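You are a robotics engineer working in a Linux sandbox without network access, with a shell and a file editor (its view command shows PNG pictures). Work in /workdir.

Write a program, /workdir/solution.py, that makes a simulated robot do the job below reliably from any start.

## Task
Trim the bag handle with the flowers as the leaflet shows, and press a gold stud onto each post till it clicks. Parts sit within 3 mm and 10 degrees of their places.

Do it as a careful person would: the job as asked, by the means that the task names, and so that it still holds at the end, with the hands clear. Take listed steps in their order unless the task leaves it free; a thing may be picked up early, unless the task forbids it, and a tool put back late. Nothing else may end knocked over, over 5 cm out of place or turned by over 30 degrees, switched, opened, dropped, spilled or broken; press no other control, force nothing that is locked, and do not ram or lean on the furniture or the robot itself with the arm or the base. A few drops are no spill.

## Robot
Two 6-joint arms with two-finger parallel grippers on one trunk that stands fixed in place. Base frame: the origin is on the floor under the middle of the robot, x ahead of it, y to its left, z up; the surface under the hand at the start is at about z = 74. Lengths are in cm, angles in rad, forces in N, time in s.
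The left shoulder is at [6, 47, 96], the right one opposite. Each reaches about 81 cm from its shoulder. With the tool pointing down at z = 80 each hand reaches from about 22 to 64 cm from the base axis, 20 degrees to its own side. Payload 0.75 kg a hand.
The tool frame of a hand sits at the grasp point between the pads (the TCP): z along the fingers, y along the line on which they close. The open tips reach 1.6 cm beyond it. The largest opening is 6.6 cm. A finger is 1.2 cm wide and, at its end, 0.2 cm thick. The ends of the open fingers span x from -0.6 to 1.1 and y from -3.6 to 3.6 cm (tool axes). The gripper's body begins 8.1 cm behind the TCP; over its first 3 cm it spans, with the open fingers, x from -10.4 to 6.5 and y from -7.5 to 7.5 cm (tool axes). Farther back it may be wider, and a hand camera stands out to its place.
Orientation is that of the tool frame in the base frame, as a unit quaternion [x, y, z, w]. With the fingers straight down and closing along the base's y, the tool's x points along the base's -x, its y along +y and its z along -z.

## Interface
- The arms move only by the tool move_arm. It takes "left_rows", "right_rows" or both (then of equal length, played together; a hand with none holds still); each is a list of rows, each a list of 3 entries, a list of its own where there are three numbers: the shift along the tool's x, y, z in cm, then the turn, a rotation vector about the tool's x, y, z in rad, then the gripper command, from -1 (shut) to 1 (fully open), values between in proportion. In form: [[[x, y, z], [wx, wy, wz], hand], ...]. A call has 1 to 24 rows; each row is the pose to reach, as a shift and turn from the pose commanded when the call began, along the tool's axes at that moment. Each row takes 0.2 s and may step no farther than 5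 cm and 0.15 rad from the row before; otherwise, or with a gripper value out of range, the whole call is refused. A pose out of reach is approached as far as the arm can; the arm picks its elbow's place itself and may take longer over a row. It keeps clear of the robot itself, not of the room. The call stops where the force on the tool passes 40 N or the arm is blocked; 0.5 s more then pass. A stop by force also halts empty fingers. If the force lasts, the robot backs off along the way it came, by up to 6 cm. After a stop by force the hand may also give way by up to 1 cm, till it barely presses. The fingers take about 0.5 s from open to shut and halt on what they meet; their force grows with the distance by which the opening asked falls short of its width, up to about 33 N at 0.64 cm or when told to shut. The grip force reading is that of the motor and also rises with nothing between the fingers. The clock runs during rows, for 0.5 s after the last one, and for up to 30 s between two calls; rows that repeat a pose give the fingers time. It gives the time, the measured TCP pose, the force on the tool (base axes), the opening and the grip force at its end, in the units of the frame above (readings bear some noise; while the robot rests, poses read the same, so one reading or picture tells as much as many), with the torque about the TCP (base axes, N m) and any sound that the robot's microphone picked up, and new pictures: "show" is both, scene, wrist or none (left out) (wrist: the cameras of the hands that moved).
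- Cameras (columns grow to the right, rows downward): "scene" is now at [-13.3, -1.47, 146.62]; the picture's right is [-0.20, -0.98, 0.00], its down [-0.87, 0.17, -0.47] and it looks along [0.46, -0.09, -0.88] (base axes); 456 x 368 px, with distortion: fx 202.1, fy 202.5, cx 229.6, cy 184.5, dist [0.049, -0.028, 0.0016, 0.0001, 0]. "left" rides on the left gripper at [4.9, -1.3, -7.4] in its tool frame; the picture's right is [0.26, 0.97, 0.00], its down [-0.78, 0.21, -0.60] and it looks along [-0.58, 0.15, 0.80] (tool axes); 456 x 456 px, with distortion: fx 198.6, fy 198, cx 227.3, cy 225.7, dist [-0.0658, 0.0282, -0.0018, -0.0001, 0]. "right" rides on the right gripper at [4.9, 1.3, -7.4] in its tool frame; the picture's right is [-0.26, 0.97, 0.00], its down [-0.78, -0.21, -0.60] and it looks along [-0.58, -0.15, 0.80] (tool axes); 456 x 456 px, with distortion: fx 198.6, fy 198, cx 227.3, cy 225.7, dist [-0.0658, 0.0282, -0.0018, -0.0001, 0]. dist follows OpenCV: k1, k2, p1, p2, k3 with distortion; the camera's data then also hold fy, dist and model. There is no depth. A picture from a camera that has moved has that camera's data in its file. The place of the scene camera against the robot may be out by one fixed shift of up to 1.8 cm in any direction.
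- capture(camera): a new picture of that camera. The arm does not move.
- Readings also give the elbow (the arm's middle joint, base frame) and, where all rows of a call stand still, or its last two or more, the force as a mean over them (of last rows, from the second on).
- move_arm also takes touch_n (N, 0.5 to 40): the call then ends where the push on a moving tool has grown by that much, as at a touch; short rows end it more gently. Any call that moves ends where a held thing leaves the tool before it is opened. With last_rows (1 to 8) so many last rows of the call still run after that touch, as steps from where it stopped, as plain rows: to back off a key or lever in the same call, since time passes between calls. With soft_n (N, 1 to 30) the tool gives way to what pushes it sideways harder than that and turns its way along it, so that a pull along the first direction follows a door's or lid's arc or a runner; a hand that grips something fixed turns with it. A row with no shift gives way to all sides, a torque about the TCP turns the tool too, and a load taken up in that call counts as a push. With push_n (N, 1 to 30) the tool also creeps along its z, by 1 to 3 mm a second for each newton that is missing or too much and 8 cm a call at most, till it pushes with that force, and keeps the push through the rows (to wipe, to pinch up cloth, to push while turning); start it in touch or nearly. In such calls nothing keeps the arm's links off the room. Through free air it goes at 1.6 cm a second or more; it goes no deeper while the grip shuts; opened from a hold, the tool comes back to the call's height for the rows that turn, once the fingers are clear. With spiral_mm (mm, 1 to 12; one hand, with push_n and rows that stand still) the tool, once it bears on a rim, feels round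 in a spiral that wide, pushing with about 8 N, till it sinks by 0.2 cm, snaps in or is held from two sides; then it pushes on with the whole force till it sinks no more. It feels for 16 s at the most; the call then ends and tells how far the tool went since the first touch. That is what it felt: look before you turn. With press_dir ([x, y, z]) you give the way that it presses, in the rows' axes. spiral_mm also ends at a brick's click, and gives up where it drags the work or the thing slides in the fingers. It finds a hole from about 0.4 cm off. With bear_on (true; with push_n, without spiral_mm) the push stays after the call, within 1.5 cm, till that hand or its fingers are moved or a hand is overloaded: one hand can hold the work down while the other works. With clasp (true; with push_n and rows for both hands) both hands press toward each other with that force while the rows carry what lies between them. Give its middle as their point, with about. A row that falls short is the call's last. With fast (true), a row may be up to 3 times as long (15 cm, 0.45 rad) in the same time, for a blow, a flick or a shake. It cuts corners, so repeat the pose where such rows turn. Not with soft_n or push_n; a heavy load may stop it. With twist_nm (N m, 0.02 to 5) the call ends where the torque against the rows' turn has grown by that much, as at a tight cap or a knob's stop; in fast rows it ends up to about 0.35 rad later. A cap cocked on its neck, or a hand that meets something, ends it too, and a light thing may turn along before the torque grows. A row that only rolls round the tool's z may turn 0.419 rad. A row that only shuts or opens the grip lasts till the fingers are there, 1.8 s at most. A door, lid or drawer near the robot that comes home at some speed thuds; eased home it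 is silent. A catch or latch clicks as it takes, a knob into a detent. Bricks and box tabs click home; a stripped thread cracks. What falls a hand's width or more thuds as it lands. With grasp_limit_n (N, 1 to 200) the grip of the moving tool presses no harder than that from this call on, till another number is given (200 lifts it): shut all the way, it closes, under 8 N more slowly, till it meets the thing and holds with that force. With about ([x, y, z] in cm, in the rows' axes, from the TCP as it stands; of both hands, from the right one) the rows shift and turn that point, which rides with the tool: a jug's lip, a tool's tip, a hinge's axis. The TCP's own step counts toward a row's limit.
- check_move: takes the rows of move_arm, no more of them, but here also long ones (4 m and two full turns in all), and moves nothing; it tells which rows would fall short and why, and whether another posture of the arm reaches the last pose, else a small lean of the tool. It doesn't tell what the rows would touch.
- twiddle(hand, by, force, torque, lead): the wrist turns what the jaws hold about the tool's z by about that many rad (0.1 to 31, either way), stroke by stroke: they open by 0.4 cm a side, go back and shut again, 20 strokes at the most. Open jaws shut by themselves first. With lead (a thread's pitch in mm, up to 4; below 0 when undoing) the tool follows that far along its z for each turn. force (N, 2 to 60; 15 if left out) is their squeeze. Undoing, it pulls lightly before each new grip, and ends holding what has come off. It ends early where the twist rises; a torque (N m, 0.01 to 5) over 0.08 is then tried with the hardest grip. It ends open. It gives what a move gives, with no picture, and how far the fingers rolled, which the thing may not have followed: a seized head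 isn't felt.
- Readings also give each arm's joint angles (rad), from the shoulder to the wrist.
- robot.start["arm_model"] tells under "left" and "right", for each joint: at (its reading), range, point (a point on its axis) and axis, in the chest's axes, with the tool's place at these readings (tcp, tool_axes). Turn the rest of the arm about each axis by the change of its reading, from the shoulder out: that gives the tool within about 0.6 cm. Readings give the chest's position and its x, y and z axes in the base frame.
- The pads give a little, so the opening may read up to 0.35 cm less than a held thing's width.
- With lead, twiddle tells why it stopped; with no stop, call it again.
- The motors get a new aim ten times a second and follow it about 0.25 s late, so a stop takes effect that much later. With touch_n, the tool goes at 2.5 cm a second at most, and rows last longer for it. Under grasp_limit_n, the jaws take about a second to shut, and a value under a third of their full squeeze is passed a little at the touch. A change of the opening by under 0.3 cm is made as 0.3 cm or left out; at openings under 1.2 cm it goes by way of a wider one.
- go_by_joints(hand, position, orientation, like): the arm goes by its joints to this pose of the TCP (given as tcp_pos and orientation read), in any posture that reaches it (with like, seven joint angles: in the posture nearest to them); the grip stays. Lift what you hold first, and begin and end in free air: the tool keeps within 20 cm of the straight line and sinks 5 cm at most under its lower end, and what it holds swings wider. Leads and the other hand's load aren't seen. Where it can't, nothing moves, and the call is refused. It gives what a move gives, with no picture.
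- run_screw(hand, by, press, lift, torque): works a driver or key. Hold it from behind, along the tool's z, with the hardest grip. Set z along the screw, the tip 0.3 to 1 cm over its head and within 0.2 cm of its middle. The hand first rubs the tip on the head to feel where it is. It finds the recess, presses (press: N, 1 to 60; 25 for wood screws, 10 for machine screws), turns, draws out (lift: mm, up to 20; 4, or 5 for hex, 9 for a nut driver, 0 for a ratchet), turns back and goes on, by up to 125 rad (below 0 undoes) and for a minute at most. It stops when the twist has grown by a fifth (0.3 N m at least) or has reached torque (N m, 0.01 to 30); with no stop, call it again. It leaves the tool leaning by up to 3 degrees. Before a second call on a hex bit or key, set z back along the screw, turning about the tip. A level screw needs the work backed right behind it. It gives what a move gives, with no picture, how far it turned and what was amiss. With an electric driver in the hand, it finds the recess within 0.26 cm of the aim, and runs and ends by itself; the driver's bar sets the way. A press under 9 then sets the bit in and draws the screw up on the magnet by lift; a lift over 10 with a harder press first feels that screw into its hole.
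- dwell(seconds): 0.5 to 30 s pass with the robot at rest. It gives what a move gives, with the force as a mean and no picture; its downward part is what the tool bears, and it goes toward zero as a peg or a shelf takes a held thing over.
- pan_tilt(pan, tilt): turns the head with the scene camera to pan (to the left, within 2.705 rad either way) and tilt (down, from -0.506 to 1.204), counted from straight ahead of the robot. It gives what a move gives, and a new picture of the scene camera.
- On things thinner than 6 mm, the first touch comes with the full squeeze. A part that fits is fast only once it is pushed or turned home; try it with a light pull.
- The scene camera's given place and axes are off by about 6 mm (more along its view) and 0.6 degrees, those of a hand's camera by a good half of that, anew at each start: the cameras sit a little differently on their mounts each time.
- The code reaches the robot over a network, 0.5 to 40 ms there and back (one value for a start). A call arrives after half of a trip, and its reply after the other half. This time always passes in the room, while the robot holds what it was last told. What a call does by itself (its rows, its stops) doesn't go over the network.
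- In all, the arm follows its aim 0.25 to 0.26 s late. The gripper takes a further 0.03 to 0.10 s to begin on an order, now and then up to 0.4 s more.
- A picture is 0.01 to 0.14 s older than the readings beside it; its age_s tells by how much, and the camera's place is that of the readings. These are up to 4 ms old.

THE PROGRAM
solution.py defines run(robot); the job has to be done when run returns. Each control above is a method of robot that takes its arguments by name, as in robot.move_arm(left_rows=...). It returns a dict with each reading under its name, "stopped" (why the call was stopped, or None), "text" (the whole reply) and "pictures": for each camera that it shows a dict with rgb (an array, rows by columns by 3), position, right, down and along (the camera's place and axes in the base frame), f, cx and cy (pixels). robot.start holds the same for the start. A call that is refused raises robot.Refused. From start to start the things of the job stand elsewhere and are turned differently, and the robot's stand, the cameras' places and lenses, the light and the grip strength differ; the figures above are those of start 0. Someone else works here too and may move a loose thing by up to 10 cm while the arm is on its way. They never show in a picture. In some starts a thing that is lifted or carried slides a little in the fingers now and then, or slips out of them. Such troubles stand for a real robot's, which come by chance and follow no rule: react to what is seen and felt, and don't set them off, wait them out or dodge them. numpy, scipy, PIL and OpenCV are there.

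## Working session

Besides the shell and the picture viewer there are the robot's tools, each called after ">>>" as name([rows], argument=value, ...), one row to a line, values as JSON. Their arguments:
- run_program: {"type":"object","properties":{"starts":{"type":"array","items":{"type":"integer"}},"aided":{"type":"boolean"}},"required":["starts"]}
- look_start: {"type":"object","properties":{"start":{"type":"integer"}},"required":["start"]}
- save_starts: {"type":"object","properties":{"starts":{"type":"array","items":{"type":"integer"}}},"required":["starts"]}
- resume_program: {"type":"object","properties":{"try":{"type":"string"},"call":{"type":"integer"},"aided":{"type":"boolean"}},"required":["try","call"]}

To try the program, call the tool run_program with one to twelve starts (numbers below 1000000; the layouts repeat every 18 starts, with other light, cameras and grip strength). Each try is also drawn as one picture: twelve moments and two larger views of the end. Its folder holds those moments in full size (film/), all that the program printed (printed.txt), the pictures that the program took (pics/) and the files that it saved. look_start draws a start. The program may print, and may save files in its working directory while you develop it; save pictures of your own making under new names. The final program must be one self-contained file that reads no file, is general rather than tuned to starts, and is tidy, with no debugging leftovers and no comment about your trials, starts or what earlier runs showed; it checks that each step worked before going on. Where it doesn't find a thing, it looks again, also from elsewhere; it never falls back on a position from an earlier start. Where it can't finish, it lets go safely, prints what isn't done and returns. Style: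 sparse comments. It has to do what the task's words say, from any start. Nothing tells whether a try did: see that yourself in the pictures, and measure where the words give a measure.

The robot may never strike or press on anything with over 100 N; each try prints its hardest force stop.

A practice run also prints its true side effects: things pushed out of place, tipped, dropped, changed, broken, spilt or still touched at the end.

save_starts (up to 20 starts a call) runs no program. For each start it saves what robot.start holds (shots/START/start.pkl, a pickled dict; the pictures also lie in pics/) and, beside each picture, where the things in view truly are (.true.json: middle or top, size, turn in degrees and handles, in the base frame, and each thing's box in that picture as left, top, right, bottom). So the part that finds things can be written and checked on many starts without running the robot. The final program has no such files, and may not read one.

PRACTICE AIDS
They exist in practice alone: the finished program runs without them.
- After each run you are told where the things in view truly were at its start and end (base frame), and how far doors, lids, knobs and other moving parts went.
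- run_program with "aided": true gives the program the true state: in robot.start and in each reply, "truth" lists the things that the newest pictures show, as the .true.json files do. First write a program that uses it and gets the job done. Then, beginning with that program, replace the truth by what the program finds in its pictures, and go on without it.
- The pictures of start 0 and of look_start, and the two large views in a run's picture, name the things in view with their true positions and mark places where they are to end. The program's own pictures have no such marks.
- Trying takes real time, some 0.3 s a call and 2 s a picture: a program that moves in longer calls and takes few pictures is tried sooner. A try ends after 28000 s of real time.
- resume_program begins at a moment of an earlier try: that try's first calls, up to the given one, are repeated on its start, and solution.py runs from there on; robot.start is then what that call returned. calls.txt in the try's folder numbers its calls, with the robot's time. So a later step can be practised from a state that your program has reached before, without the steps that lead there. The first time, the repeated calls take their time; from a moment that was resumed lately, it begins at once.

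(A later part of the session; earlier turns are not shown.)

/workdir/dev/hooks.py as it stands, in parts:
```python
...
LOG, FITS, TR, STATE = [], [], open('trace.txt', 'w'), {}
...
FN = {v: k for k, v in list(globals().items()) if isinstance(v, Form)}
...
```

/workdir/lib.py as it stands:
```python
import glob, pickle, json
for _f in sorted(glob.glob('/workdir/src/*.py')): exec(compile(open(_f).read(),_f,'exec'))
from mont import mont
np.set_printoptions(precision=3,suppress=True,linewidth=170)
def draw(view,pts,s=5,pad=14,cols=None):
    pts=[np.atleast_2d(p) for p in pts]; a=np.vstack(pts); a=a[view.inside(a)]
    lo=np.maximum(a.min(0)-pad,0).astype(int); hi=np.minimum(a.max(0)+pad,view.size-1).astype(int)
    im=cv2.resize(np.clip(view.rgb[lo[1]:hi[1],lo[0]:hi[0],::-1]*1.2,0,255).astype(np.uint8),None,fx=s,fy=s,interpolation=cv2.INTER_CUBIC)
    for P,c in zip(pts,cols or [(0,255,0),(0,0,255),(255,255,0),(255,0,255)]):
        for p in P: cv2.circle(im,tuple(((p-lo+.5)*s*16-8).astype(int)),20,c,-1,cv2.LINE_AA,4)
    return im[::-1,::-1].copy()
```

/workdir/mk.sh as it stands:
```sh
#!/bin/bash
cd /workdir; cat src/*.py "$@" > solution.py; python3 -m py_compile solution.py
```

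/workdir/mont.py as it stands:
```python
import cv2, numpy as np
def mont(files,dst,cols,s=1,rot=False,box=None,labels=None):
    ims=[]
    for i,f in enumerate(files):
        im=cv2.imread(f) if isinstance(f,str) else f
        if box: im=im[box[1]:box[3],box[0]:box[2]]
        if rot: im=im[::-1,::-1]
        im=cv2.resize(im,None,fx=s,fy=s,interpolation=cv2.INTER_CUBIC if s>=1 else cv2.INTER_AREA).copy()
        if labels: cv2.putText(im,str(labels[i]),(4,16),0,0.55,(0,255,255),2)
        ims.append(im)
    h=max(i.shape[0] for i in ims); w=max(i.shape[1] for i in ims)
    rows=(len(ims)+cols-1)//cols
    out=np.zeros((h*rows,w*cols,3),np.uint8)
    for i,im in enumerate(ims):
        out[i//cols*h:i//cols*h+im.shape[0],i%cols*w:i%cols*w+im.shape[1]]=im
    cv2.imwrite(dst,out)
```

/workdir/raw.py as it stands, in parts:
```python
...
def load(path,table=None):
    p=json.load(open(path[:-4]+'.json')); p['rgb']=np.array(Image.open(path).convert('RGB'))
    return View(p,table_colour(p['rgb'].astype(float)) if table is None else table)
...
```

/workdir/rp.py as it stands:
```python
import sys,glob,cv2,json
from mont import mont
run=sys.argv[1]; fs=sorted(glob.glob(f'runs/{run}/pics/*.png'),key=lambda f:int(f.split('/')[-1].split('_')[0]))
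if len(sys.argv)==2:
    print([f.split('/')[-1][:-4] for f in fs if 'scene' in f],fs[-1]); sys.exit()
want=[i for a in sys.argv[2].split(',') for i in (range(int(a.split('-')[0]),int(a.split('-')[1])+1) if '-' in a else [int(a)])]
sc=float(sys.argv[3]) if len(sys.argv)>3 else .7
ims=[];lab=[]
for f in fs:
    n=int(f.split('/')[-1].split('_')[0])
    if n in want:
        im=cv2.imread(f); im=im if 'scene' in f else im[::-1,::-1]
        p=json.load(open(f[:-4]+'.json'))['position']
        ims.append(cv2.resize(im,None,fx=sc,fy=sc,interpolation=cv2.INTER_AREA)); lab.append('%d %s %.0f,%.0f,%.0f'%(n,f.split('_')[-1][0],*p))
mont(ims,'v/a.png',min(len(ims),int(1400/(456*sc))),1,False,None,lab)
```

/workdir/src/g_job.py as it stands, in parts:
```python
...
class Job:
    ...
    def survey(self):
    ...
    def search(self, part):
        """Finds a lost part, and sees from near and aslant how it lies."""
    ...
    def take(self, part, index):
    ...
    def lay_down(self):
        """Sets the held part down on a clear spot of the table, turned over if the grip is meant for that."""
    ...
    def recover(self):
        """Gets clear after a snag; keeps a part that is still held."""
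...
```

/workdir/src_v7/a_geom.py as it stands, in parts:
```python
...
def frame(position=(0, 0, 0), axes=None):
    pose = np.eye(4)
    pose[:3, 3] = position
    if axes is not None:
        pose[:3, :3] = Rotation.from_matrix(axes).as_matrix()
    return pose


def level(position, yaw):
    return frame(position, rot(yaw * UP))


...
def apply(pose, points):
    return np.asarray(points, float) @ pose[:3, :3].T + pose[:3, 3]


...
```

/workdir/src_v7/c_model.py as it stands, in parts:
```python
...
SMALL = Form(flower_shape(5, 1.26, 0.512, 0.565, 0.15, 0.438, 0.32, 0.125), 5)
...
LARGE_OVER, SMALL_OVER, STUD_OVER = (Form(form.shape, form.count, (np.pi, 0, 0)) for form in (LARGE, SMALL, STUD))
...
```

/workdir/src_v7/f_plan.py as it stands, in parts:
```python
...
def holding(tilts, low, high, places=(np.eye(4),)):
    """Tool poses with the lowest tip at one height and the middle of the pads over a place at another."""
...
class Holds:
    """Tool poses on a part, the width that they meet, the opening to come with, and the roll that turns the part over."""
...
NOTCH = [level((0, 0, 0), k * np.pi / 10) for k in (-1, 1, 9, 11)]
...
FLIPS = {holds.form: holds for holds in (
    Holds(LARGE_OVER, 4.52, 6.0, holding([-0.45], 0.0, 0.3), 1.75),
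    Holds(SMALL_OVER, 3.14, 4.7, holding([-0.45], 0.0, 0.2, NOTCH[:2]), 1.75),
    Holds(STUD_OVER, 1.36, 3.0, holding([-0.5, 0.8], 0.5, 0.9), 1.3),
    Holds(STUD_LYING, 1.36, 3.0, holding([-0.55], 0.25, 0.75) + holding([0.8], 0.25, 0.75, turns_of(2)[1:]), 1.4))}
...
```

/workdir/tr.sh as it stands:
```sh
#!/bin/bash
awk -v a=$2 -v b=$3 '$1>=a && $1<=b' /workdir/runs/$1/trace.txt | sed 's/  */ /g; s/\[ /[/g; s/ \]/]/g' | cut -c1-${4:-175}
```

```bash
cd /workdir && grep -n 'SMALL_OVER' runs/024_start1/trace.txt | awk '{print $1}' | cut -d: -f2 | uniq | tr '\n' ' '; echo; grep -n 'SMALL_OVER' runs/026_start22/trace.txt | awk '{print $1}' | cut -d: -f2 | uniq | tr '\n' ' '; echo; grep -h 'found SMALL\|found LARGE' runs/*/trace.txt | awk '{print $3}' | sort | uniq -c; grep -h 'found STUD' runs/*/trace.txt | awk '{print $3}' | sort | uniq -c
```

```text
235 237 239 240 241 242 246 251 255 257 259 260 261 262 266 271 275 277 280 281 282 283 287 292 296 298 300 301 302 303 304 305 306 307 309 310 320 321 326 327 
265 266 269 271 272 273 274 282 287 292 299 300 305 310 315 317 
     73 LARGE
      1 LARGE_OVER
     31 SMALL
      5 SMALL_OVER
     65 STUD
     11 STUD_LYING
      2 STUD_OVER
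```

```bash
cd /workdir && ./tr.sh 024_start1 228 335 150 | grep -v hndl | head -80; echo; ./tr.sh 026_start22 262 300 150 | grep -v hndl | head -50
```

```text
228 IS_PUT_RIGHT 4
229 part LARGE yellow sh 0.94 [49.28 -13.28 75.42] d [-0.03 0.03 -0.11 0.17 0.78 1.75] T(49.4 -14.1 75.4 y-90 t0)
229 is_on_post True 0.4
229 IS_PUT_RIGHT 3
230 part LARGE purple sh 0.84 [49.26 -7.82 75.59] d [-0.03 0.07 -0.12 -0.27 -0.8 -0.36] T(49.4 -8.5 75.4 y-89 t0)
230 is_on_post True 0.5
230 IS_PUT_RIGHT 2
231 part LARGE white sh 0.79 [49.4 -2.13 75.81] d [-0.12 0.08 -0.1 -0.24 -1.27 -0.22] T(49.5 -2.9 75.4 y-90 t0)
231 is_on_post True -0.2
231 IS_PUT_RIGHT 1
233 part LARGE blue sh 0.80 [49.3 2.61 75.61] d [0.08 0. -0.01 0.02 0.98 9.32] T(49.4 2.6 75.4 y-30 t0)
233 is_on_post True 0.8
233 part SMALL yellow sh 0.99 [49.39 2.56 75.89] d [0.13 0.08 -0.03 -0.06 1.87 0.52] T(49.5 2.6 75.7 y-17 t0)
233 is_on_post True 1.3
233 IS_PUT_RIGHT 0
234 part LARGE pink sh 0.92 [49.37 8.44 75.3] d [-0.03 0.06 -0.09 0.03 -0.09 5.35] T(49.5 8.4 75.4 y-29 t0)
234 is_on_post True 1.4
234 part SMALL white sh 1.00 [49.48 8.4 75.61] d [0.02 0.17 -0.09 -0.24 0.68 -0.01] T(49.6 8.3 75.7 y-17 t0)
234 is_on_post True 1.1
234 TAKE the small red flower 2
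234 SEARCH the small red flower
235 fallen [42.8 -17. 74.5] SMALL 0.63 t1 y28 z73.2 | SMALL_OVER 0.77 t1 y28 z73.5 | T(41.1 -26.1 75.4 y-42 t0)
237 fallen [42.8 -17. 73.54] SMALL 0.47 t3 y27 z73.4 | SMALL_OVER 0.78 t3 y-44 z73.7 | T(41.1 -26.1 75.4 y-42 t0)
237 found SMALL_OVER [42.56 -17.09 73.75] y27
237 choose right tilt -0.45 strain 1.14 flip [39.6 -5. 74.]
239 part SMALL_OVER red sh 0.93 [42.82 -16.6 72.99] d [-0.1 -0.21 -0.74 0.35 -0.06 -0.68] T(41.1 -26.1 75.4 y-42 t0)
239 part STUD gold sh 0.92 [37.43 -10.54 73.67] d [-0.37 0.26 -0.27 0. -0. -0.] T(37.8 -11.6 74.0 y28 t0)
239 choose right tilt -0.45 strain 1.15 flip [39.6 -5. 74.]
240 part SMALL_OVER red sh 0.93 [43.16 -17.01 73.75] d [0.13 -0.49 0.78 0.04 -0.13 -1.67] T(41.1 -26.1 75.4 y-42 t0)
241 part SMALL_OVER red sh 0.94 [43.15 -17.07 73.7] d [-0.04 -0.05 -0.04 0.08 -0.06 -0.03] T(41.1 -26.1 75.4 y-42 t0)
242 part SMALL_OVER red sh 0.94 [43.14 -17.13 73.84] d [-0.03 -0.04 0.13 -0.04 -0.02 -0.21] T(41.1 -26.1 75.4 y-42 t0)
243 SNAG something is in the way
243 RECOVER
244 TAKE the small red flower 2
244 SEARCH the small red flower
246 fallen [42.4 -16.6 74.5] SMALL 0.73 t3 y27 z73.5 | SMALL_OVER 0.85 t4 y27 z73.7 | T(41.1 -26.1 75.4 y-42 t0)
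251 fallen [42.8 -16.8 74.5] SMALL 0.75 t5 y27 z73.3 | SMALL_OVER 0.88 t4 y27 z73.6 | T(41.1 -26.1 75.4 y-42 t0)
255 fallen [42.8 -17.2 74.5] SMALL 0.59 t3 y28 z73.4 | SMALL_OVER 0.79 t3 y28 z73.5 | T(41.1 -26.1 75.4 y-42 t0)
257 fallen [43. -17. 73.48] SMALL 0.45 t4 y27 z73.4 | SMALL_OVER 0.75 t3 y-44 z73.8 | T(41.1 -26.1 75.4 y-42 t0)
257 found SMALL_OVER [42.56 -17.08 73.75] y27
257 choose right tilt -0.45 strain 1.15 flip [39.2 -4.6 74.]
259 part SMALL_OVER red sh 0.96 [42.8 -16.58 72.97] d [-0.11 -0.2 -0.77 0.29 -0.05 -0.43] T(41.1 -26.1 75.4 y-42 t0)
259 choose right tilt -0.45 strain 1.17 flip [39.2 -4.6 74.]
260 part SMALL_OVER red sh 0.97 [42.75 -16.86 73.36] d [-0.16 -0.2 0.41 0.08 -0.01 -0.48] T(41.1 -26.1 75.4 y-42 t0)
261 part SMALL_OVER red sh 0.96 [42.79 -16.95 73.42] d [-0.01 -0.1 0.06 0.06 0.39 -0.29] T(41.1 -26.1 75.4 y-42 t0)
262 part SMALL_OVER red sh 0.96 [42.78 -17. 73.46] d [-0.04 -0.03 0.05 0.37 0.17 -0.] T(41.1 -26.1 75.4 y-42 t0)
263 SNAG something is in the way
263 RECOVER
264 TAKE the small red flower 2
264 SEARCH the small red flower
266 fallen [42.8 -16.8 74.5] SMALL 0.74 t5 y27 z73.2 | SMALL_OVER 0.86 t3 y27 z73.4 | T(41.1 -26.1 75.4 y-42 t0)
271 fallen [42.8 -16.8 74.5] SMALL 0.73 t0 y27 z73.3 | SMALL_OVER 0.86 t4 y28 z73.5 | T(41.1 -26.1 75.4 y-42 t0)
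275 fallen [42.8 -17.2 74.5] SMALL 0.63 t2 y28 z73.3 | SMALL_OVER 0.81 t2 y28 z73.5 | T(41.1 -26.1 75.4 y-42 t0)
277 fallen [43. -17. 73.48] SMALL 0.46 t4 y27 z73.4 | SMALL_OVER 0.75 t2 y27 z73.8 | T(41.1 -26.1 75.4 y-42 t0)
277 found SMALL_OVER [42.59 -17.1 73.76] y27
277 choose right tilt -0.45 strain 1.14 flip [39.6 -5. 74.]
280 part SMALL_OVER red sh 0.90 [42.46 -16.64 72.72] d [-0. -0.1 -1.04 0.27 0.41 -0.98] T(41.1 -26.1 75.4 y-42 t0)
280 part STUD gold sh 0.92 [36.94 -10.46 73.07] d [-0.26 0.14 -0.61 0. -0. -0.] T(37.8 -11.6 74.0 y28 t0)
280 choose right tilt -0.45 strain 1.15 flip [39.6 -5. 74.]
281 part SMALL_OVER red sh 0.95 [42.44 -16.87 73.21] d [-0.11 -0.17 0.5 0.53 0.47 0.12] T(41.1 -26.1 75.4 y-42 t0)
282 part SMALL_OVER red sh 0.95 [42.48 -17. 73.35] d [-0.02 -0.13 0.14 0.46 0.52 -0.05] T(41.1 -26.1 75.4 y-42 t0)
283 part SMALL_OVER red sh 0.94 [42.47 -17.03 73.37] d [-0.03 -0.03 0.03 0.18 0.01 0.07] T(41.1 -26.1 75.4 y-42 t0)
284 SNAG something is in the way
284 RECOVER
285 TAKE the small red flower 2
285 SEARCH the small red flower
287 fallen [42.6 -16.4 74.5] SMALL 0.71 t7 y28 z73.2 | SMALL_OVER 0.87 t1 y27 z73.5 | T(41.1 -26.1 75.4 y-42 t0)
292 fallen [42.8 -16.8 74.5] SMALL 0.75 t6 y28 z73.3 | SMALL_OVER 0.88 t4 y27 z73.6 | T(41.1 -26.1 75.4 y-42 t0)
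296 fallen [42.8 -17.2 74.5] SMALL 0.63 t3 y27 z73.3 | SMALL_OVER 0.79 t1 y28 z73.6 | T(41.1 -26.1 75.4 y-42 t0)
298 fallen [42.8 -17.2 73.63] SMALL 0.49 t5 y28 z73.5 | SMALL_OVER 0.77 t2 y27 z73.7 | T(41.1 -26.1 75.4 y-42 t0)
298 found SMALL_OVER [42.57 -17.13 73.72] y27
298 choose right tilt -0.45 strain 1.15 flip [39.6 -5. 74.]
300 part SMALL_OVER red sh 0.94 [42.81 -16.61 72.91] d [-0.12 -0.22 -0.8 0.65 0.26 -0.56] T(41.1 -26.1 75.4 y-42 t0)
300 choose right tilt -0.45 strain 1.21 flip [39.6 -5. 74.]
301 part SMALL_OVER red sh 0.92 [43.15 -17.02 73.75] d [0.13 -0.48 0.86 0.08 0.14 -1.83] T(41.1 -26.1 75.4 y-42 t0)
302 part SMALL_OVER red sh 0.95 [43.16 -17.08 73.78] d [-0.02 -0.06 0.04 0.21 -0.23 -0.02] T(41.1 -26.1 75.4 y-42 t0)
303 part SMALL_OVER red sh 0.93 [43.14 -17.13 73.81] d [-0.04 -0.03 0.03 -0.22 -0.35 -0.13] T(41.1 -26.1 75.4 y-42 t0)
304 part SMALL_OVER red sh 0.93 [43.15 -17.13 73.82] d [0.01 -0.01 0.02 -0.19 0. -0.01] T(41.1 -26.1 75.4 y-42 t0)
305 part SMALL_OVER red sh 0.92 [43.14 -17.12 73.8] d [-0.01 0.01 -0.03 -0.2 -0.02 -0.01] T(41.1 -26.1 75.4 y-42 t0)
306 part SMALL_OVER red sh 0.94 [43.15 -17.15 73.82] d [0. -0.03 0.02 0.11 -0.22 -0.01] T(41.1 -26.1 75.4 y-42 t0)

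262 SNAG the small red flower has moved
262 RECOVER
262 TAKE the small red flower 2
262 SEARCH the small red flower
265 fallen [39.8 -4.6 74.5] SMALL 0.86 t2 y-49 z73.1 | SMALL_OVER 0.70 t8 y23 z73.3 | T(40.3 -4.8 74.0 y-47 t0)
266 fallen [41.4 -5.4 73.12] SMALL 0.48 t28 y32 z74.2 | SMALL_OVER 0.50 t2 y21 z73.9 | T(40.3 -4.8 74.0 y-47 t0)
266 found SMALL_OVER [40.1 -5.05 73.89] y21
266 choose right tilt -0.45 strain 1.15 flip [35. -4. 74.]
269 part SMALL_OVER red sh 0.95 [40.01 -4.57 73.3] d [0.02 0.56 -0.61 0.41 -0.03 -12.97] T(40.3 -4.8 74.0 y-47 t0)
269 choose right tilt -0.45 strain 1.16 flip [42. -9. 74.]
271 part SMALL_OVER red sh 0.87 [40.21 -4.35 74.03] d [0.26 0.12 0.73 0.39 -0.65 0.51] T(40.3 -4.8 74.0 y-47 t0)
272 part SMALL_OVER red sh 0.88 [40.18 -4.34 74.1] d [-0.02 0.03 0.07 0.27 -0.5 -0.15] T(40.3 -4.8 74.0 y-47 t0)
273 part SMALL_OVER red sh 0.86 [40.19 -4.33 74.16] d [0.01 0.01 0.06 0.09 -0.18 -0.13] T(40.3 -4.8 74.0 y-47 t0)
274 part SMALL_OVER red sh 0.90 [40.2 -4.3 74.12] d [0.02 0.02 -0.04 0.27 -0.14 0.11] T(40.3 -4.8 74.0 y-47 t0)
276 !! move_arm stopped in row 3 (right hand): the held thing left the tool; the commanded pose is now the measured one []
277 SNAG the right arm was stopped
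277 RECOVER
279 TAKE the small red flower 2
279 SEARCH the small red flower
282 fallen [40.2 -3.4 74.5] SMALL 0.87 t1 y31 z73.3 | SMALL_OVER 0.68 t6 y-39 z73.4 | T(40.6 -3.9 74.0 y-38 t0)
287 fallen [40.4 -3.2 74.5] SMALL 0.87 t2 y31 z73.3 | SMALL_OVER 0.69 t3 y31 z73.4 | T(40.6 -3.9 74.0 y-38 t0)
292 fallen [39.8 -3. 74.5] SMALL 0.78 t0 y-32 z73.8 | SMALL_OVER 0.55 t2 y-31 z73.7 | T(40.6 -3.9 74.0 y-38 t0)
299 fallen [39.4 -3.6 74.5] SMALL 0.68 t4 y33 z73.6 | SMALL_OVER 0.51 t2 y31 z73.7 | T(40.6 -3.9 74.0 y-38 t0)
300 fallen [40.4 -4. 73.56] SMALL 0.65 t2 y31 z73.7 | SMALL_OVER 0.41 t34 y-23 z73.7 | T(40.6 -3.9 74.0 y-38 t0)
300 found SMALL [40.6 -4.2 73.66] y31
300 choose right tilt 0.40 strain 0.65 [59.38 -7.89 75.82]
```

```bash
cd /workdir && python3 - <<'E'
import cv2,glob
from mont import mont
ims=[];lab=[]
for n in (304,307,325,344,295,332):
    f=glob.glob(f'runs/033_start111/pics/{n}_*.png')[0]
    im=cv2.imread(f)[::-1,::-1]
    im=(255*(im/255.)**0.6).astype('uint8')
    ims.append(cv2.resize(im[180:330,140:310],None,fx=2.6,fy=2.6,interpolation=cv2.INTER_CUBIC)); lab.append(str(n))
mont(ims,'v/a.png',3,1,False,None,lab)
E
cat runs/033_start111/pics/307_right.json | head -c 400
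```

```text
{"position": [32.73, -4.61, 84.66], "right": [0.7176, 0.6899, -0.0952], "down": [0.6901, -0.6859, 0.2312], "along": [0.0941, -0.2316, -0.9682], "f": 198.6, "cx": 227.3, "cy": 225.7, "fy": 198.0, "dist": [-0.0658, 0.0282, -0.0018, -0.0001, 0], "model": "radial", "age_s": 0.047}
```

View /workdir/v/a.png

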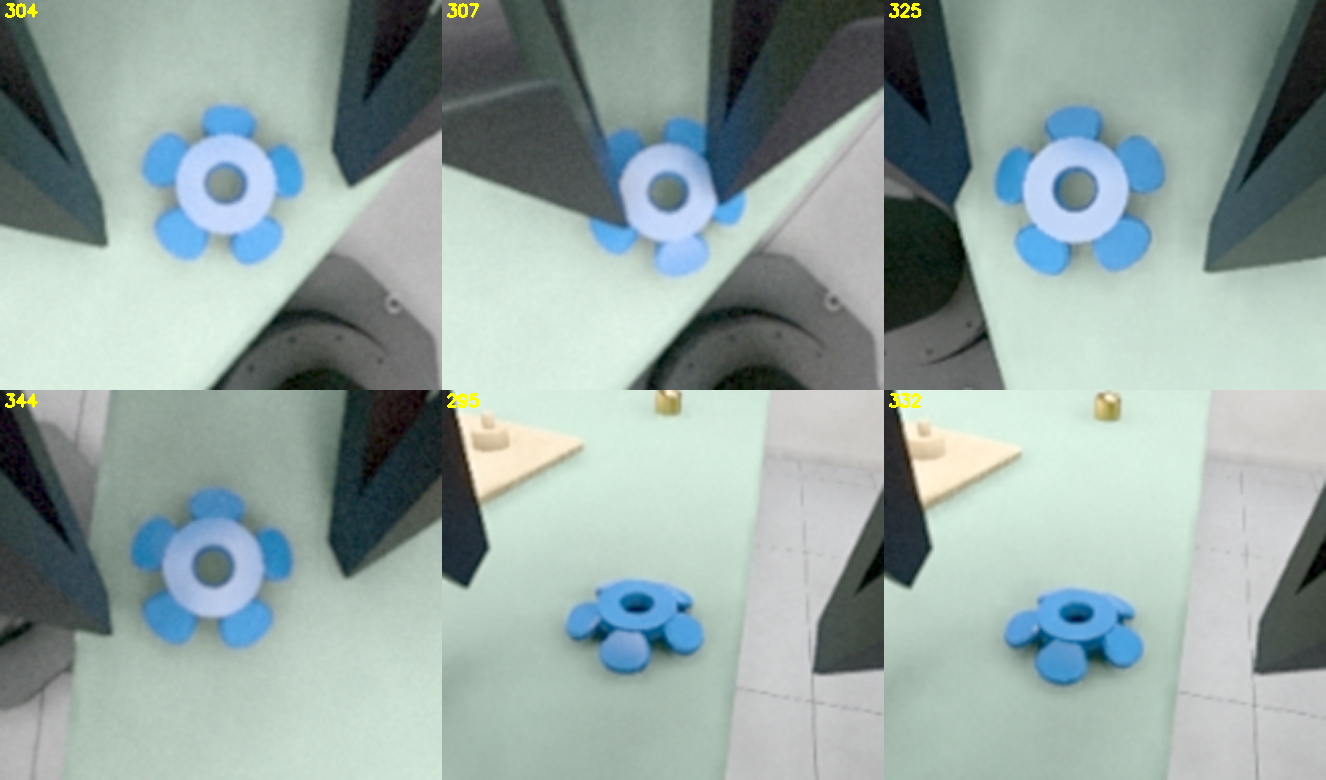

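```bash
cd /workdir && cat > dev/over.py <<'E'


HUB = [level((0, 0, 0), np.pi) @ frame((0.1, 0, 0))]
VARIANTS = {
    'B': Holds(SMALL_OVER, 1.9, 4.7, holding([-0.45], 0.3, 0.6, NOTCH[:2]), 1.75),
    'C2': Holds(SMALL_OVER, 1.9, 4.7, holding([-0.45], 0.2, 0.6, HUB), 1.75),
    'C1': Holds(SMALL_OVER, 1.9, 4.7, holding([-0.45], 0.1, 0.5, HUB), 1.75),
}
TOSS = Holds(SMALL, 3.14, 4.7, holding([-0.45], 0.15, 0.5, NOTCH[:2]), 1.75)
_held = Job.is_held
Job.is_held = lambda self: 1.2 < self.grip.arm.opening < 3.7 if self.grip.part.form is SMALL_OVER else _held(self)


def _work(self):
    self.survey()
    STATE['n'] = STATE['f'] = 99
    names = list(VARIANTS) * 4
    for part in (self.flowers[7], self.flowers[9]):
        for name in names[:6]:
            FLIPS[SMALL], FLIPS[SMALL_OVER] = TOSS, VARIANTS[name]
            out = [name]
            for _ in range(5):
                try:
                    if part.lost:
                        self.search(part)
                    over = part.form is SMALL_OVER
                    if over:
                        out.append('@%d' % len(LOG))
                    self.take(part, 2)
                    if over:
                        out.append('%.2f%s' % (self.grip.arm.opening, ' swung' * part.lost))
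                    self.lay_down()
                    if over:
                        self.search(part)
                        out.append(FN[part.form])
                        break
                except Snag as e:
                    out.append(('[%s %.2f]' % (str(e)[-18:], self.grip.arm.opening if self.grip else 0)) if part.form is SMALL_OVER else '.')
                    self.recover()
                    if self.grip:
                        try:
                            self.lay_down()
                        except Snag:
                            self.recover()
                    if part.form is SMALL_OVER:
                        break
            print(*out)


Job.work = _work
E
./mk.sh dev/hooks.py dev/over.py
```

```text
(no output)
```

>>> run_program(starts=[111,119,109], aided=true)

```text
start 111: the program ran to its end; ended at 2765 s after 1042 calls; force stops 1, the hardest at 40 N; side effects: none; picture: runs/035_start111/film.png
truly, at the start (base frame, cm): large flower middle [48.7, 36.3, 75.8], turned -37.0 degrees; large flower middle [40.6, 40.1, 75.8], turned -88.0 degrees; large flower middle [48.9, 28.3, 75.8], turned -20.0 degrees; large flower middle [41.1, 24.1, 75.8], turned -54.0 degrees; large flower middle [40.8, 32.1, 75.8], turned -71.0 degrees; small flower middle [43.3, -8.8, 75.8], turned -88.0 degrees; small flower middle [48.9, -13.6, 75.8], turned -37.0 degrees; small flower middle [44.9, -2.4, 75.8], turned -105.0 degrees; small flower middle [50.5, -7.2, 75.8], turned -54.0 degrees; small flower middle [41.6, -15.2, 75.8], turned -71.0 degrees; press stud middle [35.7, 51.8, 74.7], turned 16.0 degrees; press stud middle [34.9, 20.8, 74.7], turned 18.0 degrees; press stud middle [36.0, -24.3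, 74.7], turned -42.0 degrees; press stud middle [33.7, 32.8, 74.7], turned -49.0 degrees; small peg board middle [46.5, -9.5, 75.0], turned -105.0 degrees; large peg board middle [44.8, 32.2, 75.0], turned -88.0 degrees
truly, at the end (base frame, cm): large flower middle [48.7, 36.3, 75.8], turned -37.0 degrees; large flower middle [40.6, 40.1, 75.8], turned -88.0 degrees; large flower middle [48.9, 28.3, 75.8], turned -20.0 degrees; large flower middle [41.1, 24.1, 75.8], turned -54.0 degrees; large flower middle [40.8, 32.1, 75.8], turned -71.0 degrees; small flower middle [43.2, -8.6, 75.8], turned -88.0 degrees; small flower middle [48.8, -13.4, 75.8], turned -37.0 degrees; small flower middle [47.8, 8.4, 74.4], turned -112.0 degrees; small flower middle [50.5, -7.0, 75.8], turned -54.0 degrees; small flower middle [19.1, 7.2, 5.0], turned -121.0 degrees; press stud middle [36.0, -24.3, 74.7], turned -42.0 degrees; letter c stamp middle [47.4, -38.7, 76.0], turned -90.0 degrees; large peg board middle [44.8, 32.2, 75.0], turned -88.0 degrees; letter a stamp middle [47.4, -43.9, 76.0], turned -90.0 degrees; letter m stamp middle [47.4, -49.1, 76.0], turned -90.0 degrees; letter e stamp middle [53.6, -38.7, 76.0], turned -90.0 degrees
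B
C2 .
C1
B .
C2
C1
B
C2 . . @842 [ft arm was stopped 2.56]
C1 . .
Stopped: the small blue flower was not found. Not done: the large pink flower, the large blue flower, the large white flower, the large purple flower, the large yellow flower, the small white flower, the small yellow flower, the small red flower, the small pink flower, the small blue flower, 5 studs.
END ? ? ? ? ? | ? ? ? ? ? | ? ? ? ? ?
seated 0 calls 1042 cpu 103

start 119: the program ran to its end; ended at 1328 s after 521 calls; force stops 2, the hardest at 40 N; side effects: none; picture: runs/035_start119/film.png
truly, at the start (base frame, cm): large flower middle [51.5, 34.2, 75.8], turned -44.0 degrees; large flower middle [43.8, 38.9, 75.8], turned -95.0 degrees; large flower middle [50.8, 26.2, 75.8], turned -27.0 degrees; large flower middle [42.5, 22.9, 75.8], turned -61.0 degrees; large flower middle [43.2, 30.9, 75.8], turned -78.0 degrees; small flower middle [41.8, -8.2, 75.8], turned -46.0 degrees; small flower middle [49.2, -8.0, 75.8], turned 5.0 degrees; small flower middle [38.8, -2.3, 75.8], turned -63.0 degrees; small flower middle [46.2, -2.2, 75.8], turned -12.0 degrees; small flower middle [44.9, -14.0, 75.8], turned -29.0 degrees; press stud middle [37.4, -21.6, 74.7], turned -51.0 degrees; press stud middle [41.2, 9.5, 74.7], turned 94.0 degrees; press stud middle [36.5, 11.5, 74.7], turned 151.0 degrees; press stud middle [50.5, 9.9, 74.7], turned 139.0 degrees; large peg board middle [47.2, 30.6, 75.0], turned -95.0 degrees; small peg board middle [44.7, -6.6, 75.0], turned -63.0 degrees
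truly, at the end (base frame, cm): large flower middle [51.5, 34.2, 75.8], turned -44.0 degrees; large flower middle [43.8, 38.9, 75.8], turned -95.0 degrees; large flower middle [50.8, 26.2, 75.8], turned -27.0 degrees; large flower middle [42.5, 22.9, 75.8], turned -61.0 degrees; large flower middle [43.2, 30.9, 75.8], turned -78.0 degrees; small flower middle [41.9, -8.2, 75.8], turned -46.0 degrees; small flower middle [49.3, -8.0, 75.8], turned 5.0 degrees; small flower middle [49.5, 16.8, 74.4], turned -55.0 degrees; small flower middle [46.2, -2.2, 75.8], turned -12.0 degrees; small flower middle [35.1, 0.8, 74.4], turned -169.0 degrees; press stud middle [37.4, -21.6, 74.7], turned -51.0 degrees; press stud middle [41.3, 9.5, 74.7], turned 93.0 degrees; letter c stamp middle [47.4, -38.7, 76.0], turned -90.0 degrees; letter a stamp middle [47.4, -43.9, 76.0], turned -90.0 degrees; letter m stamp middle [47.4, -49.1, 76.0], turned -90.0 degrees; large peg board middle [47.2, 30.6, 75.0], turned -95.0 degrees
B @27 [ht arm was stopped 1.76]
C2 @40 [se is out of reach 1.75]
C1 @49 3.02 SMALL_OVER
B @67 [not in the fingers 0.00]
C2 @82 [ft arm was stopped 2.54]
C1
B
C2 . . . @375 2.45 SMALL
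C1 . . . . .
B @474 [ft arm was stopped 2.57]
C2 @493 [se is out of reach 2.57]
C1 @497 [se is out of reach 2.57]
END ? ? ? ? ? | ? ? ? ? ? | ? ? ? ? ?
seated 0 calls 521 cpu 59

start 109: the program ran to its end; ended at 1680 s after 620 calls; force stops 0; side effects: none; picture: runs/035_start109/film.png
truly, at the start (base frame, cm): large flower middle [35.5, 22.6, 75.8], turned -33.0 degrees; large flower middle [27.1, 25.7, 75.8], turned -84.0 degrees; large flower middle [36.4, 14.6, 75.8], turned -16.0 degrees; large flower middle [28.9, 9.8, 75.8], turned -50.0 degrees; large flower middle [28.0, 17.7, 75.8], turned -67.0 degrees; small flower middle [34.4, -28.9, 75.8], turned -76.0 degrees; small flower middle [40.8, -32.6, 75.8], turned -25.0 degrees; small flower middle [34.7, -22.4, 75.8], turned -93.0 degrees; small flower middle [41.2, -26.0, 75.8], turned -42.0 degrees; small flower middle [34.0, -35.5, 75.8], turned -59.0 degrees; press stud middle [32.6, -8.9, 74.7], turned -154.0 degrees; press stud middle [37.8, -11.6, 74.7], turned 28.0 degrees; press stud middle [24.4, -14.7, 74.7], turned 167.0 degrees; press stud middle [23.5, 2.2, 74.7], turned -49.0 degrees; press stud middle [27.5, -2.3, 74.7], turned 72.0 degrees; small peg board middle [37.6, -29.1, 75.0], turned -93.0 degrees
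truly, at the end (base frame, cm): large flower middle [35.5, 22.6, 75.8], turned -33.0 degrees; large flower middle [27.1, 25.7, 75.8], turned -84.0 degrees; large flower middle [36.4, 14.6, 75.8], turned -16.0 degrees; large flower middle [28.9, 9.8, 75.8], turned -50.0 degrees; large flower middle [28.0, 17.7, 75.8], turned -67.0 degrees; small flower middle [34.2, -29.1, 75.8], turned -76.0 degrees; small flower middle [40.7, -32.7, 75.8], turned -25.0 degrees; small flower middle [35.6, 3.6, 74.4], turned 70.0 degrees; small flower middle [41.0, -26.1, 75.8], turned -42.0 degrees; small flower middle [37.2, -5.2, 74.4], turned 153.0 degrees; press stud middle [32.4, -8.9, 74.7], turned -156.0 degrees; press stud middle [37.8, -11.6, 74.7], turned 28.0 degrees; press stud middle [24.4, -14.7, 74.7], turned 167.0 degrees; press stud middle [27.5, -2.3, 74.7], turned 72.0 degrees; small peg board middle [37.5, -29.2, 75.0], turned -93.0 degrees; letter c stamp middle [37.4, -53.7, 76.0], turned -90.0 degrees
B . .
C2 . . . @173 3.17 SMALL
C1 . . . . @241 [ht arm was stopped 0.00]
B @254 [ft arm was stopped 0.00]
C2 @269 2.48 SMALL
C1 . @328 2.41 SMALL
B
C2 @488 2.48 swung [ small blue flower 6.57]
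C1 @515 [not in the fingers 0.03]
B @528 3.07 SMALL
C2 @572 2.41 [ht arm was stopped 2.41]
C1 @592 [se is out of reach 2.41]
END ? ? ? ? ? | ? ? ? ? ? | ? ? ? ? ?
seated 0 calls 620 cpu 72
```

```bash
cd /workdir; ./tr.sh 035_start119 22 100 140 | grep -v 'hndl\|part STUD\|part LARGE\|part SMALL [pwyb]' | sed 's/T(.*//' | head -90
```

```text
24 SEARCH the small red flower
26 fallen [55. -24.8 74.5] SMALL 0.70 t0 y22 z73.1 | SMALL_OVER 0.86 t2 y22 z73.3 | 
27 fallen [55.4 -24. 73.26] SMALL 0.47 t2 y23 z73.3 | SMALL_OVER 0.71 t0 y23 z73.6 | 
27 found SMALL_OVER [55.32 -24.34 73.61] y23
27 TAKE the small red flower 2
27 choose right tilt -0.45 strain 1.16 flip [50.6 -21.4 74.]
30 part SMALL_OVER red sh 0.93 [55.14 -24.63 72.98] d [0.01 0.17 -0.64 -0.82 0.36 0.08] 
30 choose right tilt -0.45 strain 1.16 flip [50.6 -21.4 74.]
31 part SMALL_OVER red sh 0.95 [55.13 -24.65 73.39] d [-0.02 -0.02 0.41 0.19 0.42 0.15] 
32 part SMALL_OVER red sh 0.95 [55.13 -24.6 73.52] d [0.01 0.04 0.01 0.15 -0.02 0.04] 
33 part SMALL_OVER red sh 0.92 [55.13 -24.54 73.54] d [0.02 0.06 0.01 0.14 0.5 -0.08] 
34 part SMALL_OVER red sh 0.92 [55.13 -24.55 73.56] d [-0. -0.01 0.03 -0.07 -0. 0.08] 
35 !! move_arm stopped in row 3 (right hand): the held thing left the tool; the commanded pose is now the measured one []
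36 SNAG the right arm was stopped
36 RECOVER
37 LAY_DOWN
39 part SMALL_OVER red sh 0.53 [50.58 -21.41 77.49] d [-0.07 0.22 -0.36 -1.17 -0.9 18.72] 
39 clear True [50.6 -21.4 74.]
39 SNAG a pose is out of reach
39 RECOVER
40 TAKE the small red flower 2
40 choose right tilt -0.45 strain 1.21 flip [50.6 -21.4 74.]
40 SNAG a pose is out of reach
40 RECOVER
40 LAY_DOWN
43 SNAG there is no clear spot for the small red flower
43 RECOVER
44 SEARCH the small red flower
48 fallen [50.4 -21.2 74.5] SMALL 0.77 t4 y-10 z73.1 | SMALL_OVER 0.89 t2 y-10 z73.2 | 
49 fallen [50.8 -20.4 73.19] SMALL 0.45 t3 y-10 z73.4 | SMALL_OVER 0.71 t0 y-10 z73.7 | 
49 found SMALL_OVER [50.46 -20.84 73.68] y-10
49 TAKE the small red flower 2
49 choose right tilt 0.30 strain 0.40 relay [37.6 6.2 74.]
51 part SMALL_OVER red sh 0.89 [50.81 -20.9 73.64] d [-0.01 0.1 -0.04 -0.27 -0.23 0.55] 
51 choose right tilt 0.30 strain 0.39 relay [37.6 6.2 74.]
52 part SMALL_OVER red sh 0.86 [50.59 -20.78 73.8] d [-0.23 0.09 0.16 -0.14 -0.05 0.05] 
53 part SMALL_OVER red sh 0.76 [50.53 -20.77 73.82] d [-0.06 -0.01 0.02 0.39 -0.2 0.03] 
54 part SMALL_OVER red sh 0.68 [50.54 -20.77 73.88] d [0.01 0. 0.06 0.02 0.1 0.24] 
55 part SMALL_OVER red sh 0.60 [50.54 -20.77 73.86] d [-0.01 -0. -0.02 -0.17 0.28 -0.47] 
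56 part SMALL_OVER red sh 0.60 [50.52 -20.77 73.87] d [-0.02 -0. 0.01 -0.01 -0.16 -0.22] 
57 part SMALL_OVER red sh 0.62 [50.55 -20.78 73.87] d [0.03 0. -0. 0.17 -0.18 0.44] 
58 part SMALL_OVER red sh 0.62 [50.59 -20.78 73.83] d [0.04 -0. -0.04 0.1 -0.14 -0.37] 
60 part SMALL_OVER red sh 0.82 [50.74 -21.08 77.67] d [-0.06 0.14 -0.05 0.21 0.18 -5.69] 
60 opening 3.02
60 LAY_DOWN
61 part SMALL_OVER red sh 0.84 [37.38 5.99 77.74] d [-0.02 -0. 0.04 0.26 -0.26 0.27] 
61 clear True [37.6 6.2 74.]
65 SEARCH the small red flower
66 fallen [37.8 5.8 74.5] SMALL 0.63 t2 y-27 z73.2 | SMALL_OVER 0.81 t2 y-27 z73.7 | 
67 fallen [38. 6.4 73.66] SMALL 0.48 t0 y-28 z73.6 | SMALL_OVER 0.81 t1 y-27 z73.9 | 
67 found SMALL_OVER [37.72 6.47 73.92] y-27
67 TAKE the small red flower 2
67 choose left tilt -0.45 strain 1.15 flip [46.4 14.6 74.]
71 part SMALL_OVER red sh 0.94 [38.47 6.43 73.07] d [0.05 0.04 -0.85 -0.13 0.7 0.06] 
71 choose left tilt -0.45 strain 1.15 flip [46.4 14.6 74.]
73 part SMALL_OVER red sh 0.91 [37.83 6.24 73.26] d [-0.48 -0.47 0.2 -0.63 -0.27 -0.41] 
74 part SMALL_OVER red sh 0.92 [37.84 6.22 73.44] d [0.02 -0.02 -0.08 -0.8 0.05 0.05] 
75 part SMALL_OVER red sh 0.89 [37.83 6.21 73.51] d [0. -0.01 -0. -0.5 -0.22 0.09] 
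76 part SMALL_OVER red sh 0.89 [37.8 6.2 73.53] d [-0.02 -0.02 0.01 0.19 0.08 0.01] 
77 SNAG the small red flower is not in the fingers
77 RECOVER
79 SEARCH the small red flower
81 fallen [36. 4.8 74.5] SMALL 0.71 t0 y35 z73.2 | SMALL_OVER 0.86 t2 y34 z73.6 | 
82 fallen [36.4 5.4 73.56] SMALL 0.38 t0 y36 z73.6 | SMALL_OVER 0.73 t1 y35 z74.0 | 
82 found SMALL_OVER [36.02 5.3 73.96] y35
82 TAKE the small red flower 2
82 choose left tilt -0.45 strain 1.15 flip [37.6 6.2 74.]
85 part SMALL_OVER red sh 0.91 [36.3 5.07 72.65] d [-0.08 0.11 -1.31 0.14 -0.01 0.06] 
85 choose left tilt -0.45 strain 1.16 flip [37.6 6.2 74.]
86 part SMALL_OVER red sh 0.91 [36.09 4.95 73.22] d [-0.23 0.03 0.58 -0.41 -0.05 -0.71] 
87 part SMALL_OVER red sh 0.92 [36.09 4.9 73.4] d [-0.04 -0.04 -0.14 -0.48 0.26 0.02] 
88 part SMALL_OVER red sh 0.91 [36.03 4.87 73.48] d [-0.06 0.01 -0.06 -0.13 0.2 0.11] 
89 part SMALL_OVER red sh 0.89 [36.03 4.85 73.52] d [-0.01 -0.02 -0.02 0.35 -0.08 -0.05] 
90 part SMALL_OVER red sh 0.91 [36.03 4.86 73.5] d [0. 0.01 -0.03 -0.06 -0.26 -0.1] 
91 part SMALL_OVER red sh 0.92 [36.04 4.87 73.51] d [0.01 0. -0.03 0. 0.01 0.06] 
92 part SMALL_OVER red sh 0.91 [36.05 4.86 73.5] d [0. -0.02 -0.04 0.1 -0.09 -0.08] 
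93 !! move_arm stopped in row 1 (left hand): the force on the tool passed its limit at 40 N (the readings are from after the stop); the comm
94 SNAG the left arm was stopped
94 RECOVER
95 !! move_arm stopped in row 5 (left hand): the held thing left the tool; the commanded pose is now the measured one []
96 LAY_DOWN
97 SNAG the small red flower is not in the fingers
97 RECOVER
99 SEARCH the small red flower
```

```bash
cd /workdir && cat pics.py; grep -h '!!' runs/035_*/trace.txt | cut -c1-150 | head -40
```

```text
import sys
from replay import *
ims=[];lab=[]
args=sys.argv[1:]; z='z' in args; args=[a for a in args if a!='z']
for run,spec in zip(args[::2],args[1::2]):
  R=Run(run)
  for i in [i for a in spec.split(',') for i in (range(int(a.split('-')[0]),int(a.split('-')[1])+1) if '-' in a else [int(a)])]:
    if i not in R.files: continue
    im=R.rgb(i)[...,::-1]
    if R.files[i][0]!='scene':
        im=im[::-1,::-1]
        if z: im=cv2.resize(im[190:400,110:350],None,fx=1.4,fy=1.4,interpolation=cv2.INTER_CUBIC)
    ims.append(im.copy()); lab.append(i)
mont(ims,'v/a.png',min(len(ims),4 if z else 3),1,False,None,lab)
59 !! move_arm None ["right hand out of reach, approached as far as the arm can: row 1 (row 1: the arm would meet the robot's body; short by 0.7 cm an
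97 !! move_arm None ['right hand out of reach, approached as far as the arm can: row 11 (row 11: joint 2 at its end (1 is at the shoulder); short by 0
137 !! move_arm None ["left hand out of reach, approached as far as the arm can: row 1 (row 1: the arm would meet the robot's body; short by 1.0 cm an
143 !! move_arm None ["left hand out of reach, approached as far as the arm can: row 1 (row 1: the arm would meet the robot's body; short by 0.8 cm an
207 !! move_arm None ["left hand out of reach, approached as far as the arm can: row 1 (row 1: the arm would meet the robot's body; short by 0.8 cm an
213 !! move_arm None ["left hand out of reach, approached as far as the arm can: row 1 (row 1: the arm would meet the robot's body; short by 0.7 cm an
231 !! move_arm None ['right hand out of reach, approached as far as the arm can: row 13 (row 13: joint 2 at its end (1 is at the shoulder); short by 
234 !! move_arm None ['right hand out of reach, approached as far as the arm can: row 13 (row 13: joint 2 at its end (1 is at the shoulder); short by 
248 !! move_arm None ["right hand out of reach, approached as far as the arm can: row 5 (row 5: the arm would meet the robot's body; short by 0.3 cm a
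263 !! move_arm stopped in row 3 (left hand): the held thing left the tool; the commanded pose is now the measured one []
585 !! move_arm None ["right hand out of reach, approached as far as the arm can: row 1 (row 1: the arm would meet the robot's body; short by 0.5 cm a
591 !! move_arm None ["right hand out of reach, approached as far as the arm can: row 2 (row 2: the arm would meet the robot's body; short by 0.7 cm a
597 !! move_arm None ["right hand out of reach, approached as far as the arm can: row 2 (row 2: the arm would meet the robot's body; short by 0.8 cm a
603 !! move_arm None ["right hand out of reach, approached as far as the arm can: row 2 (row 2: the arm would meet the robot's body; short by 0.9 cm a
609 !! move_arm None ["right hand out of reach, approached as far as the arm can: row 2 (row 2: the arm would meet the robot's body; short by 0.8 cm a
202 !! move_arm stopped in row 8 (left hand): the held thing left the tool; the commanded pose is now the measured one []
424 !! move_arm stopped in row 5 (left hand): the held thing left the tool; the commanded pose is now the measured one []
785 !! move_arm stopped in row 7 (left hand): the held thing left the tool; the commanded pose is now the measured one []
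850 !! move_arm stopped in row 1 (left hand): the force on the tool passed its limit at 40 N (the readings are from after the stop); the commanded pos
960 !! move_arm stopped in row 1 (left hand): the held thing left the tool; the commanded pose is now the measured one []
991 !! move_arm None ['left hand out of reach, approached as far as the arm can: row 10 (row 10: joint 2 at its end (1 is at the shoulder); short by 0
1015 !! move_arm None ['heard: thud']
35 !! move_arm stopped in row 3 (right hand): the held thing left the tool; the commanded pose is now the measured one []
93 !! move_arm stopped in row 1 (left hand): the force on the tool passed its limit at 40 N (the readings are from after the stop); the commanded pose
95 !! move_arm stopped in row 5 (left hand): the held thing left the tool; the commanded pose is now the measured one []
337 !! move_arm None ["left hand out of reach, approached as far as the arm can: row 1 (row 1: the arm would meet the robot's body; short by 0.3 cm an
345 !! move_arm None ["left hand out of reach, approached as far as the arm can: row 2 (row 2: the arm would meet the robot's body; short by 0.5 cm an
483 !! move_arm stopped in row 3 (left hand): the force on the tool passed its limit at 40 N (the readings are from after the stop); the commanded pos
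491 !! move_arm None ["left hand out of reach, approached as far as the arm can: row 2 (row 2: the arm would meet the robot's body; short by 0.4 cm an
```

```bash
cd /workdir && cat t_trunk.py | head -30; cat replay.py | head -40; python3 - <<'E'
from lib import *
import re
for d in sorted(glob.glob('runs/035_*')):
    start,LOG,FITS=pickle.load(open(d+'/log.pkl','rb'))
    for i,(n,kw,r) in enumerate(LOG):
        t=r.get('text','')
        if 'out of reach' in t:
            side='left' if 'left_rows' in kw else 'right'
            P=frame(r[side+'_tcp_pos'],Rotation.from_quat(r[side+'_orientation']).as_matrix())
            why=re.findall(r"row \d+: ([^;]*);",t)
            print(d[-3:],i+1,side,P[:3,3].round(0),'z',P[:3,2].round(2),'b8',apply(P,(0,0,-8)).round(0),'b20',apply(P,(0,0,-20)).round(0),why[-1][:22],len(why))
E
```

```text
import pickle,re,numpy as np
from plot import *
P=pickle.load(open('runs/016_start8/probe.pkl','rb'))
rows=[]
for p,q,t in P:
    hit='body' in t
    if 'joint' in t: continue
    short=float(re.search(r'short by ([\d.]+)',t).group(1)) if hit else 0
    via=np.array([36,p[1,3],p[2,3]+2]); d=via-p[:3,3]; d/=np.linalg.norm(d)
    pp=p.copy(); pp[:3,3]+=d*short
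    rows.append((hit,pp,q,short))
H=np.array([r[0] for r in rows]); PP=np.array([r[1] for r in rows])
ims=[]
for back in (0,10,18,26):
    pt=PP[:,:3,3]-back*PP[:,:3,2]
    ims.append(scatter(pt[:,1],pt[:,0],H,'x vs y, back %d'%back,w=520))
pt=PP[:,:3,3]-10*PP[:,:3,2]-8*PP[:,:3,0]; ims.append(scatter(pt[:,1],pt[:,0],H,'x vs y, body -x',w=520))
pt=PP[:,:3,3]-10*PP[:,:3,2]+6*PP[:,:3,0]; ims.append(scatter(pt[:,1],pt[:,0],H,'x vs y, body +x',w=520))
grid(ims,3)
ims=[]
for back,dx in ((0,0),(8,0),(11,0),(14,0),(11,-3),(18,0)):
    pt=PP[:,:3,3]-back*PP[:,:3,2]+dx*PP[:,:3,0]
    ims.append(scatter(pt[:,0],pt[:,2],H,'z vs x, back %d %d'%(back,dx),w=520))
grid(ims,3)
sel=H&(PP[:,2,3]<80.5)&(np.array([r[3] for r in rows])>0.2)
A=np.column_stack([PP[sel,0,0],PP[sel,0,1],PP[sel,0,2],np.ones(sel.sum())]); b=-PP[sel,0,3]
w=np.ones(len(b))
for _ in range(20):
    c=np.linalg.lstsq(A*w[:,None],b*w,rcond=None)[0]; r=A@c-b; w=1/np.sqrt(1+(r/.3)**2)
print(c,np.round(np.sort(r),1))
from lib import *
from PIL import Image
class Fake:
    def __init__(s,st): s.start=st
class Run:
    def __init__(s,run):
        s.dir=f'/workdir/runs/{run}'
        s.st,s.L,s.F=pickle.load(open(s.dir+'/log.pkl','rb'))
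        s.A={k:Arm(Fake(s.st),k) for k in ('left','right')}
        files=sorted(f for f in glob.glob(s.dir+'/pics/*.png') if not f.split('/')[-1].startswith('000_'))
        s.files={}; k=0
        for i,(n,kw,r) in enumerate(s.L):
            for cam in r.get('pictures') or {}:
                while k<len(files) and cam not in files[k]: k+=1
                if k<len(files): s.files[i+1]=(cam,files[k]); k+=1
    def rgb(s,i): return np.array(Image.open(s.files[i][1]).convert('RGB'))
    def view(s,i):
        cam=s.files[i][0]; p=dict(s.L[i-1][2]['pictures'][cam]); p['rgb']=s.rgb(i)
        if cam=='scene': return View(p,table_colour(p['rgb'].astype(float)))
        v=View(p,s.A[cam].table); v.pose=v.pose@s.A[cam].mount
        return v
    def fits(s,i,kind=None): return [f for f in s.F if f[0]==i and kind in (None,f[1])]
    def truth(s,i): return s.L[i-1][2].get('truth') or []
def overlay(fit,s=3):
    good=[];bad=[]
    for p in fit.pieces:
        pts,n,fo,w=p.measure(fit.view,fit.pose@p.pose,2); px=fit.pixels(fit.pose@p.pose,pts)
        ok=(w>.1)&(abs(fo)<1); good.append(px[ok]); bad.append(px[~ok])
    return draw(fit.view,[np.vstack(good),np.vstack(bad)],s=s)
DEG=np.array([1,1,1,57.3,57.3,57.3])
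109 59 right [32. -2. 77.] z [ 0.36 -0.21 -0.91] b8 [29.  0. 84.] b20 [24.  3. 95.] the arm would meet the 1
109 97 right [40. -5. 84.] z [ 0.1  -0.41 -0.91] b8 [39. -1. 91.] b20 [ 38.   4. 102.] joint 2 at its end (1  1
109 137 left [33.  1. 83.] z [ 0.9   0.33 -0.29] b8 [26. -1. 85.] b20 [15. -5. 88.] the arm would meet the 1
109 143 left [33.  1. 83.] z [ 0.9   0.33 -0.29] b8 [26. -2. 85.] b20 [15. -5. 88.] the arm would meet the 1
109 207 left [33.  1. 83.] z [ 0.9   0.33 -0.29] b8 [26. -2. 85.] b20 [15. -6. 88.] the arm would meet the 1
109 213 left [33.  1. 83.] z [ 0.9   0.33 -0.29] b8 [26. -2. 85.] b20 [15. -6. 88.] the arm would meet the 1
109 231 right [41. -5. 85.] z [-0.46  0.08 -0.88] b8 [45. -6. 92.] b20 [ 50.  -7. 103.] joint 2 at its end (1  1
109 234 right [41. -5. 85.] z [-0.48  0.1  -0.87] b8 [45. -6. 92.] b20 [ 51.  -7. 102.] joint 2 at its end (1  1
109 248 right [33. -6. 78.] z [ 0.42  0.07 -0.91] b8 [30. -7. 85.] b20 [25. -8. 96.] the arm would meet the 1
109 585 right [33. -2. 82.] z [ 0.88 -0.35 -0.31] b8 [26.  1. 84.] b20 [15.  5. 88.] the arm would meet the 1
109 591 right [33. -2. 82.] z [ 0.88 -0.36 -0.3 ] b8 [26.  1. 84.] b20 [15.  5. 88.] the arm would meet the 1
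109 597 right [33. -2. 82.] z [ 0.89 -0.35 -0.31] b8 [26.  1. 84.] b20 [15.  5. 88.] the arm would meet the 1
109 603 right [33. -2. 82.] z [ 0.89 -0.34 -0.31] b8 [26.  1. 84.] b20 [15.  5. 88.] the arm would meet the 1
109 609 right [33. -2. 82.] z [ 0.89 -0.34 -0.31] b8 [26.  1. 84.] b20 [15.  5. 88.] the arm would meet the 1
111 991 left [40.  8. 84.] z [ 0.26  0.68 -0.69] b8 [38.  3. 89.] b20 [35. -6. 97.] joint 2 at its end (1  1
119 337 left [36.  5. 81.] z [ 0.88  0.4  -0.25] b8 [29.  2. 83.] b20 [19. -3. 86.] the arm would meet the 1
119 345 left [36.  5. 81.] z [ 0.88  0.41 -0.24] b8 [29.  2. 83.] b20 [19. -3. 86.] the arm would meet the 1
119 491 left [36.  5. 80.] z [ 0.85  0.46 -0.25] b8 [29.  1. 82.] b20 [19. -4. 85.] the arm would meet the 1
```

```bash
cd /workdir && python3 rp.py 033_start109 452-497 0.5
```

```text
(no output)
```

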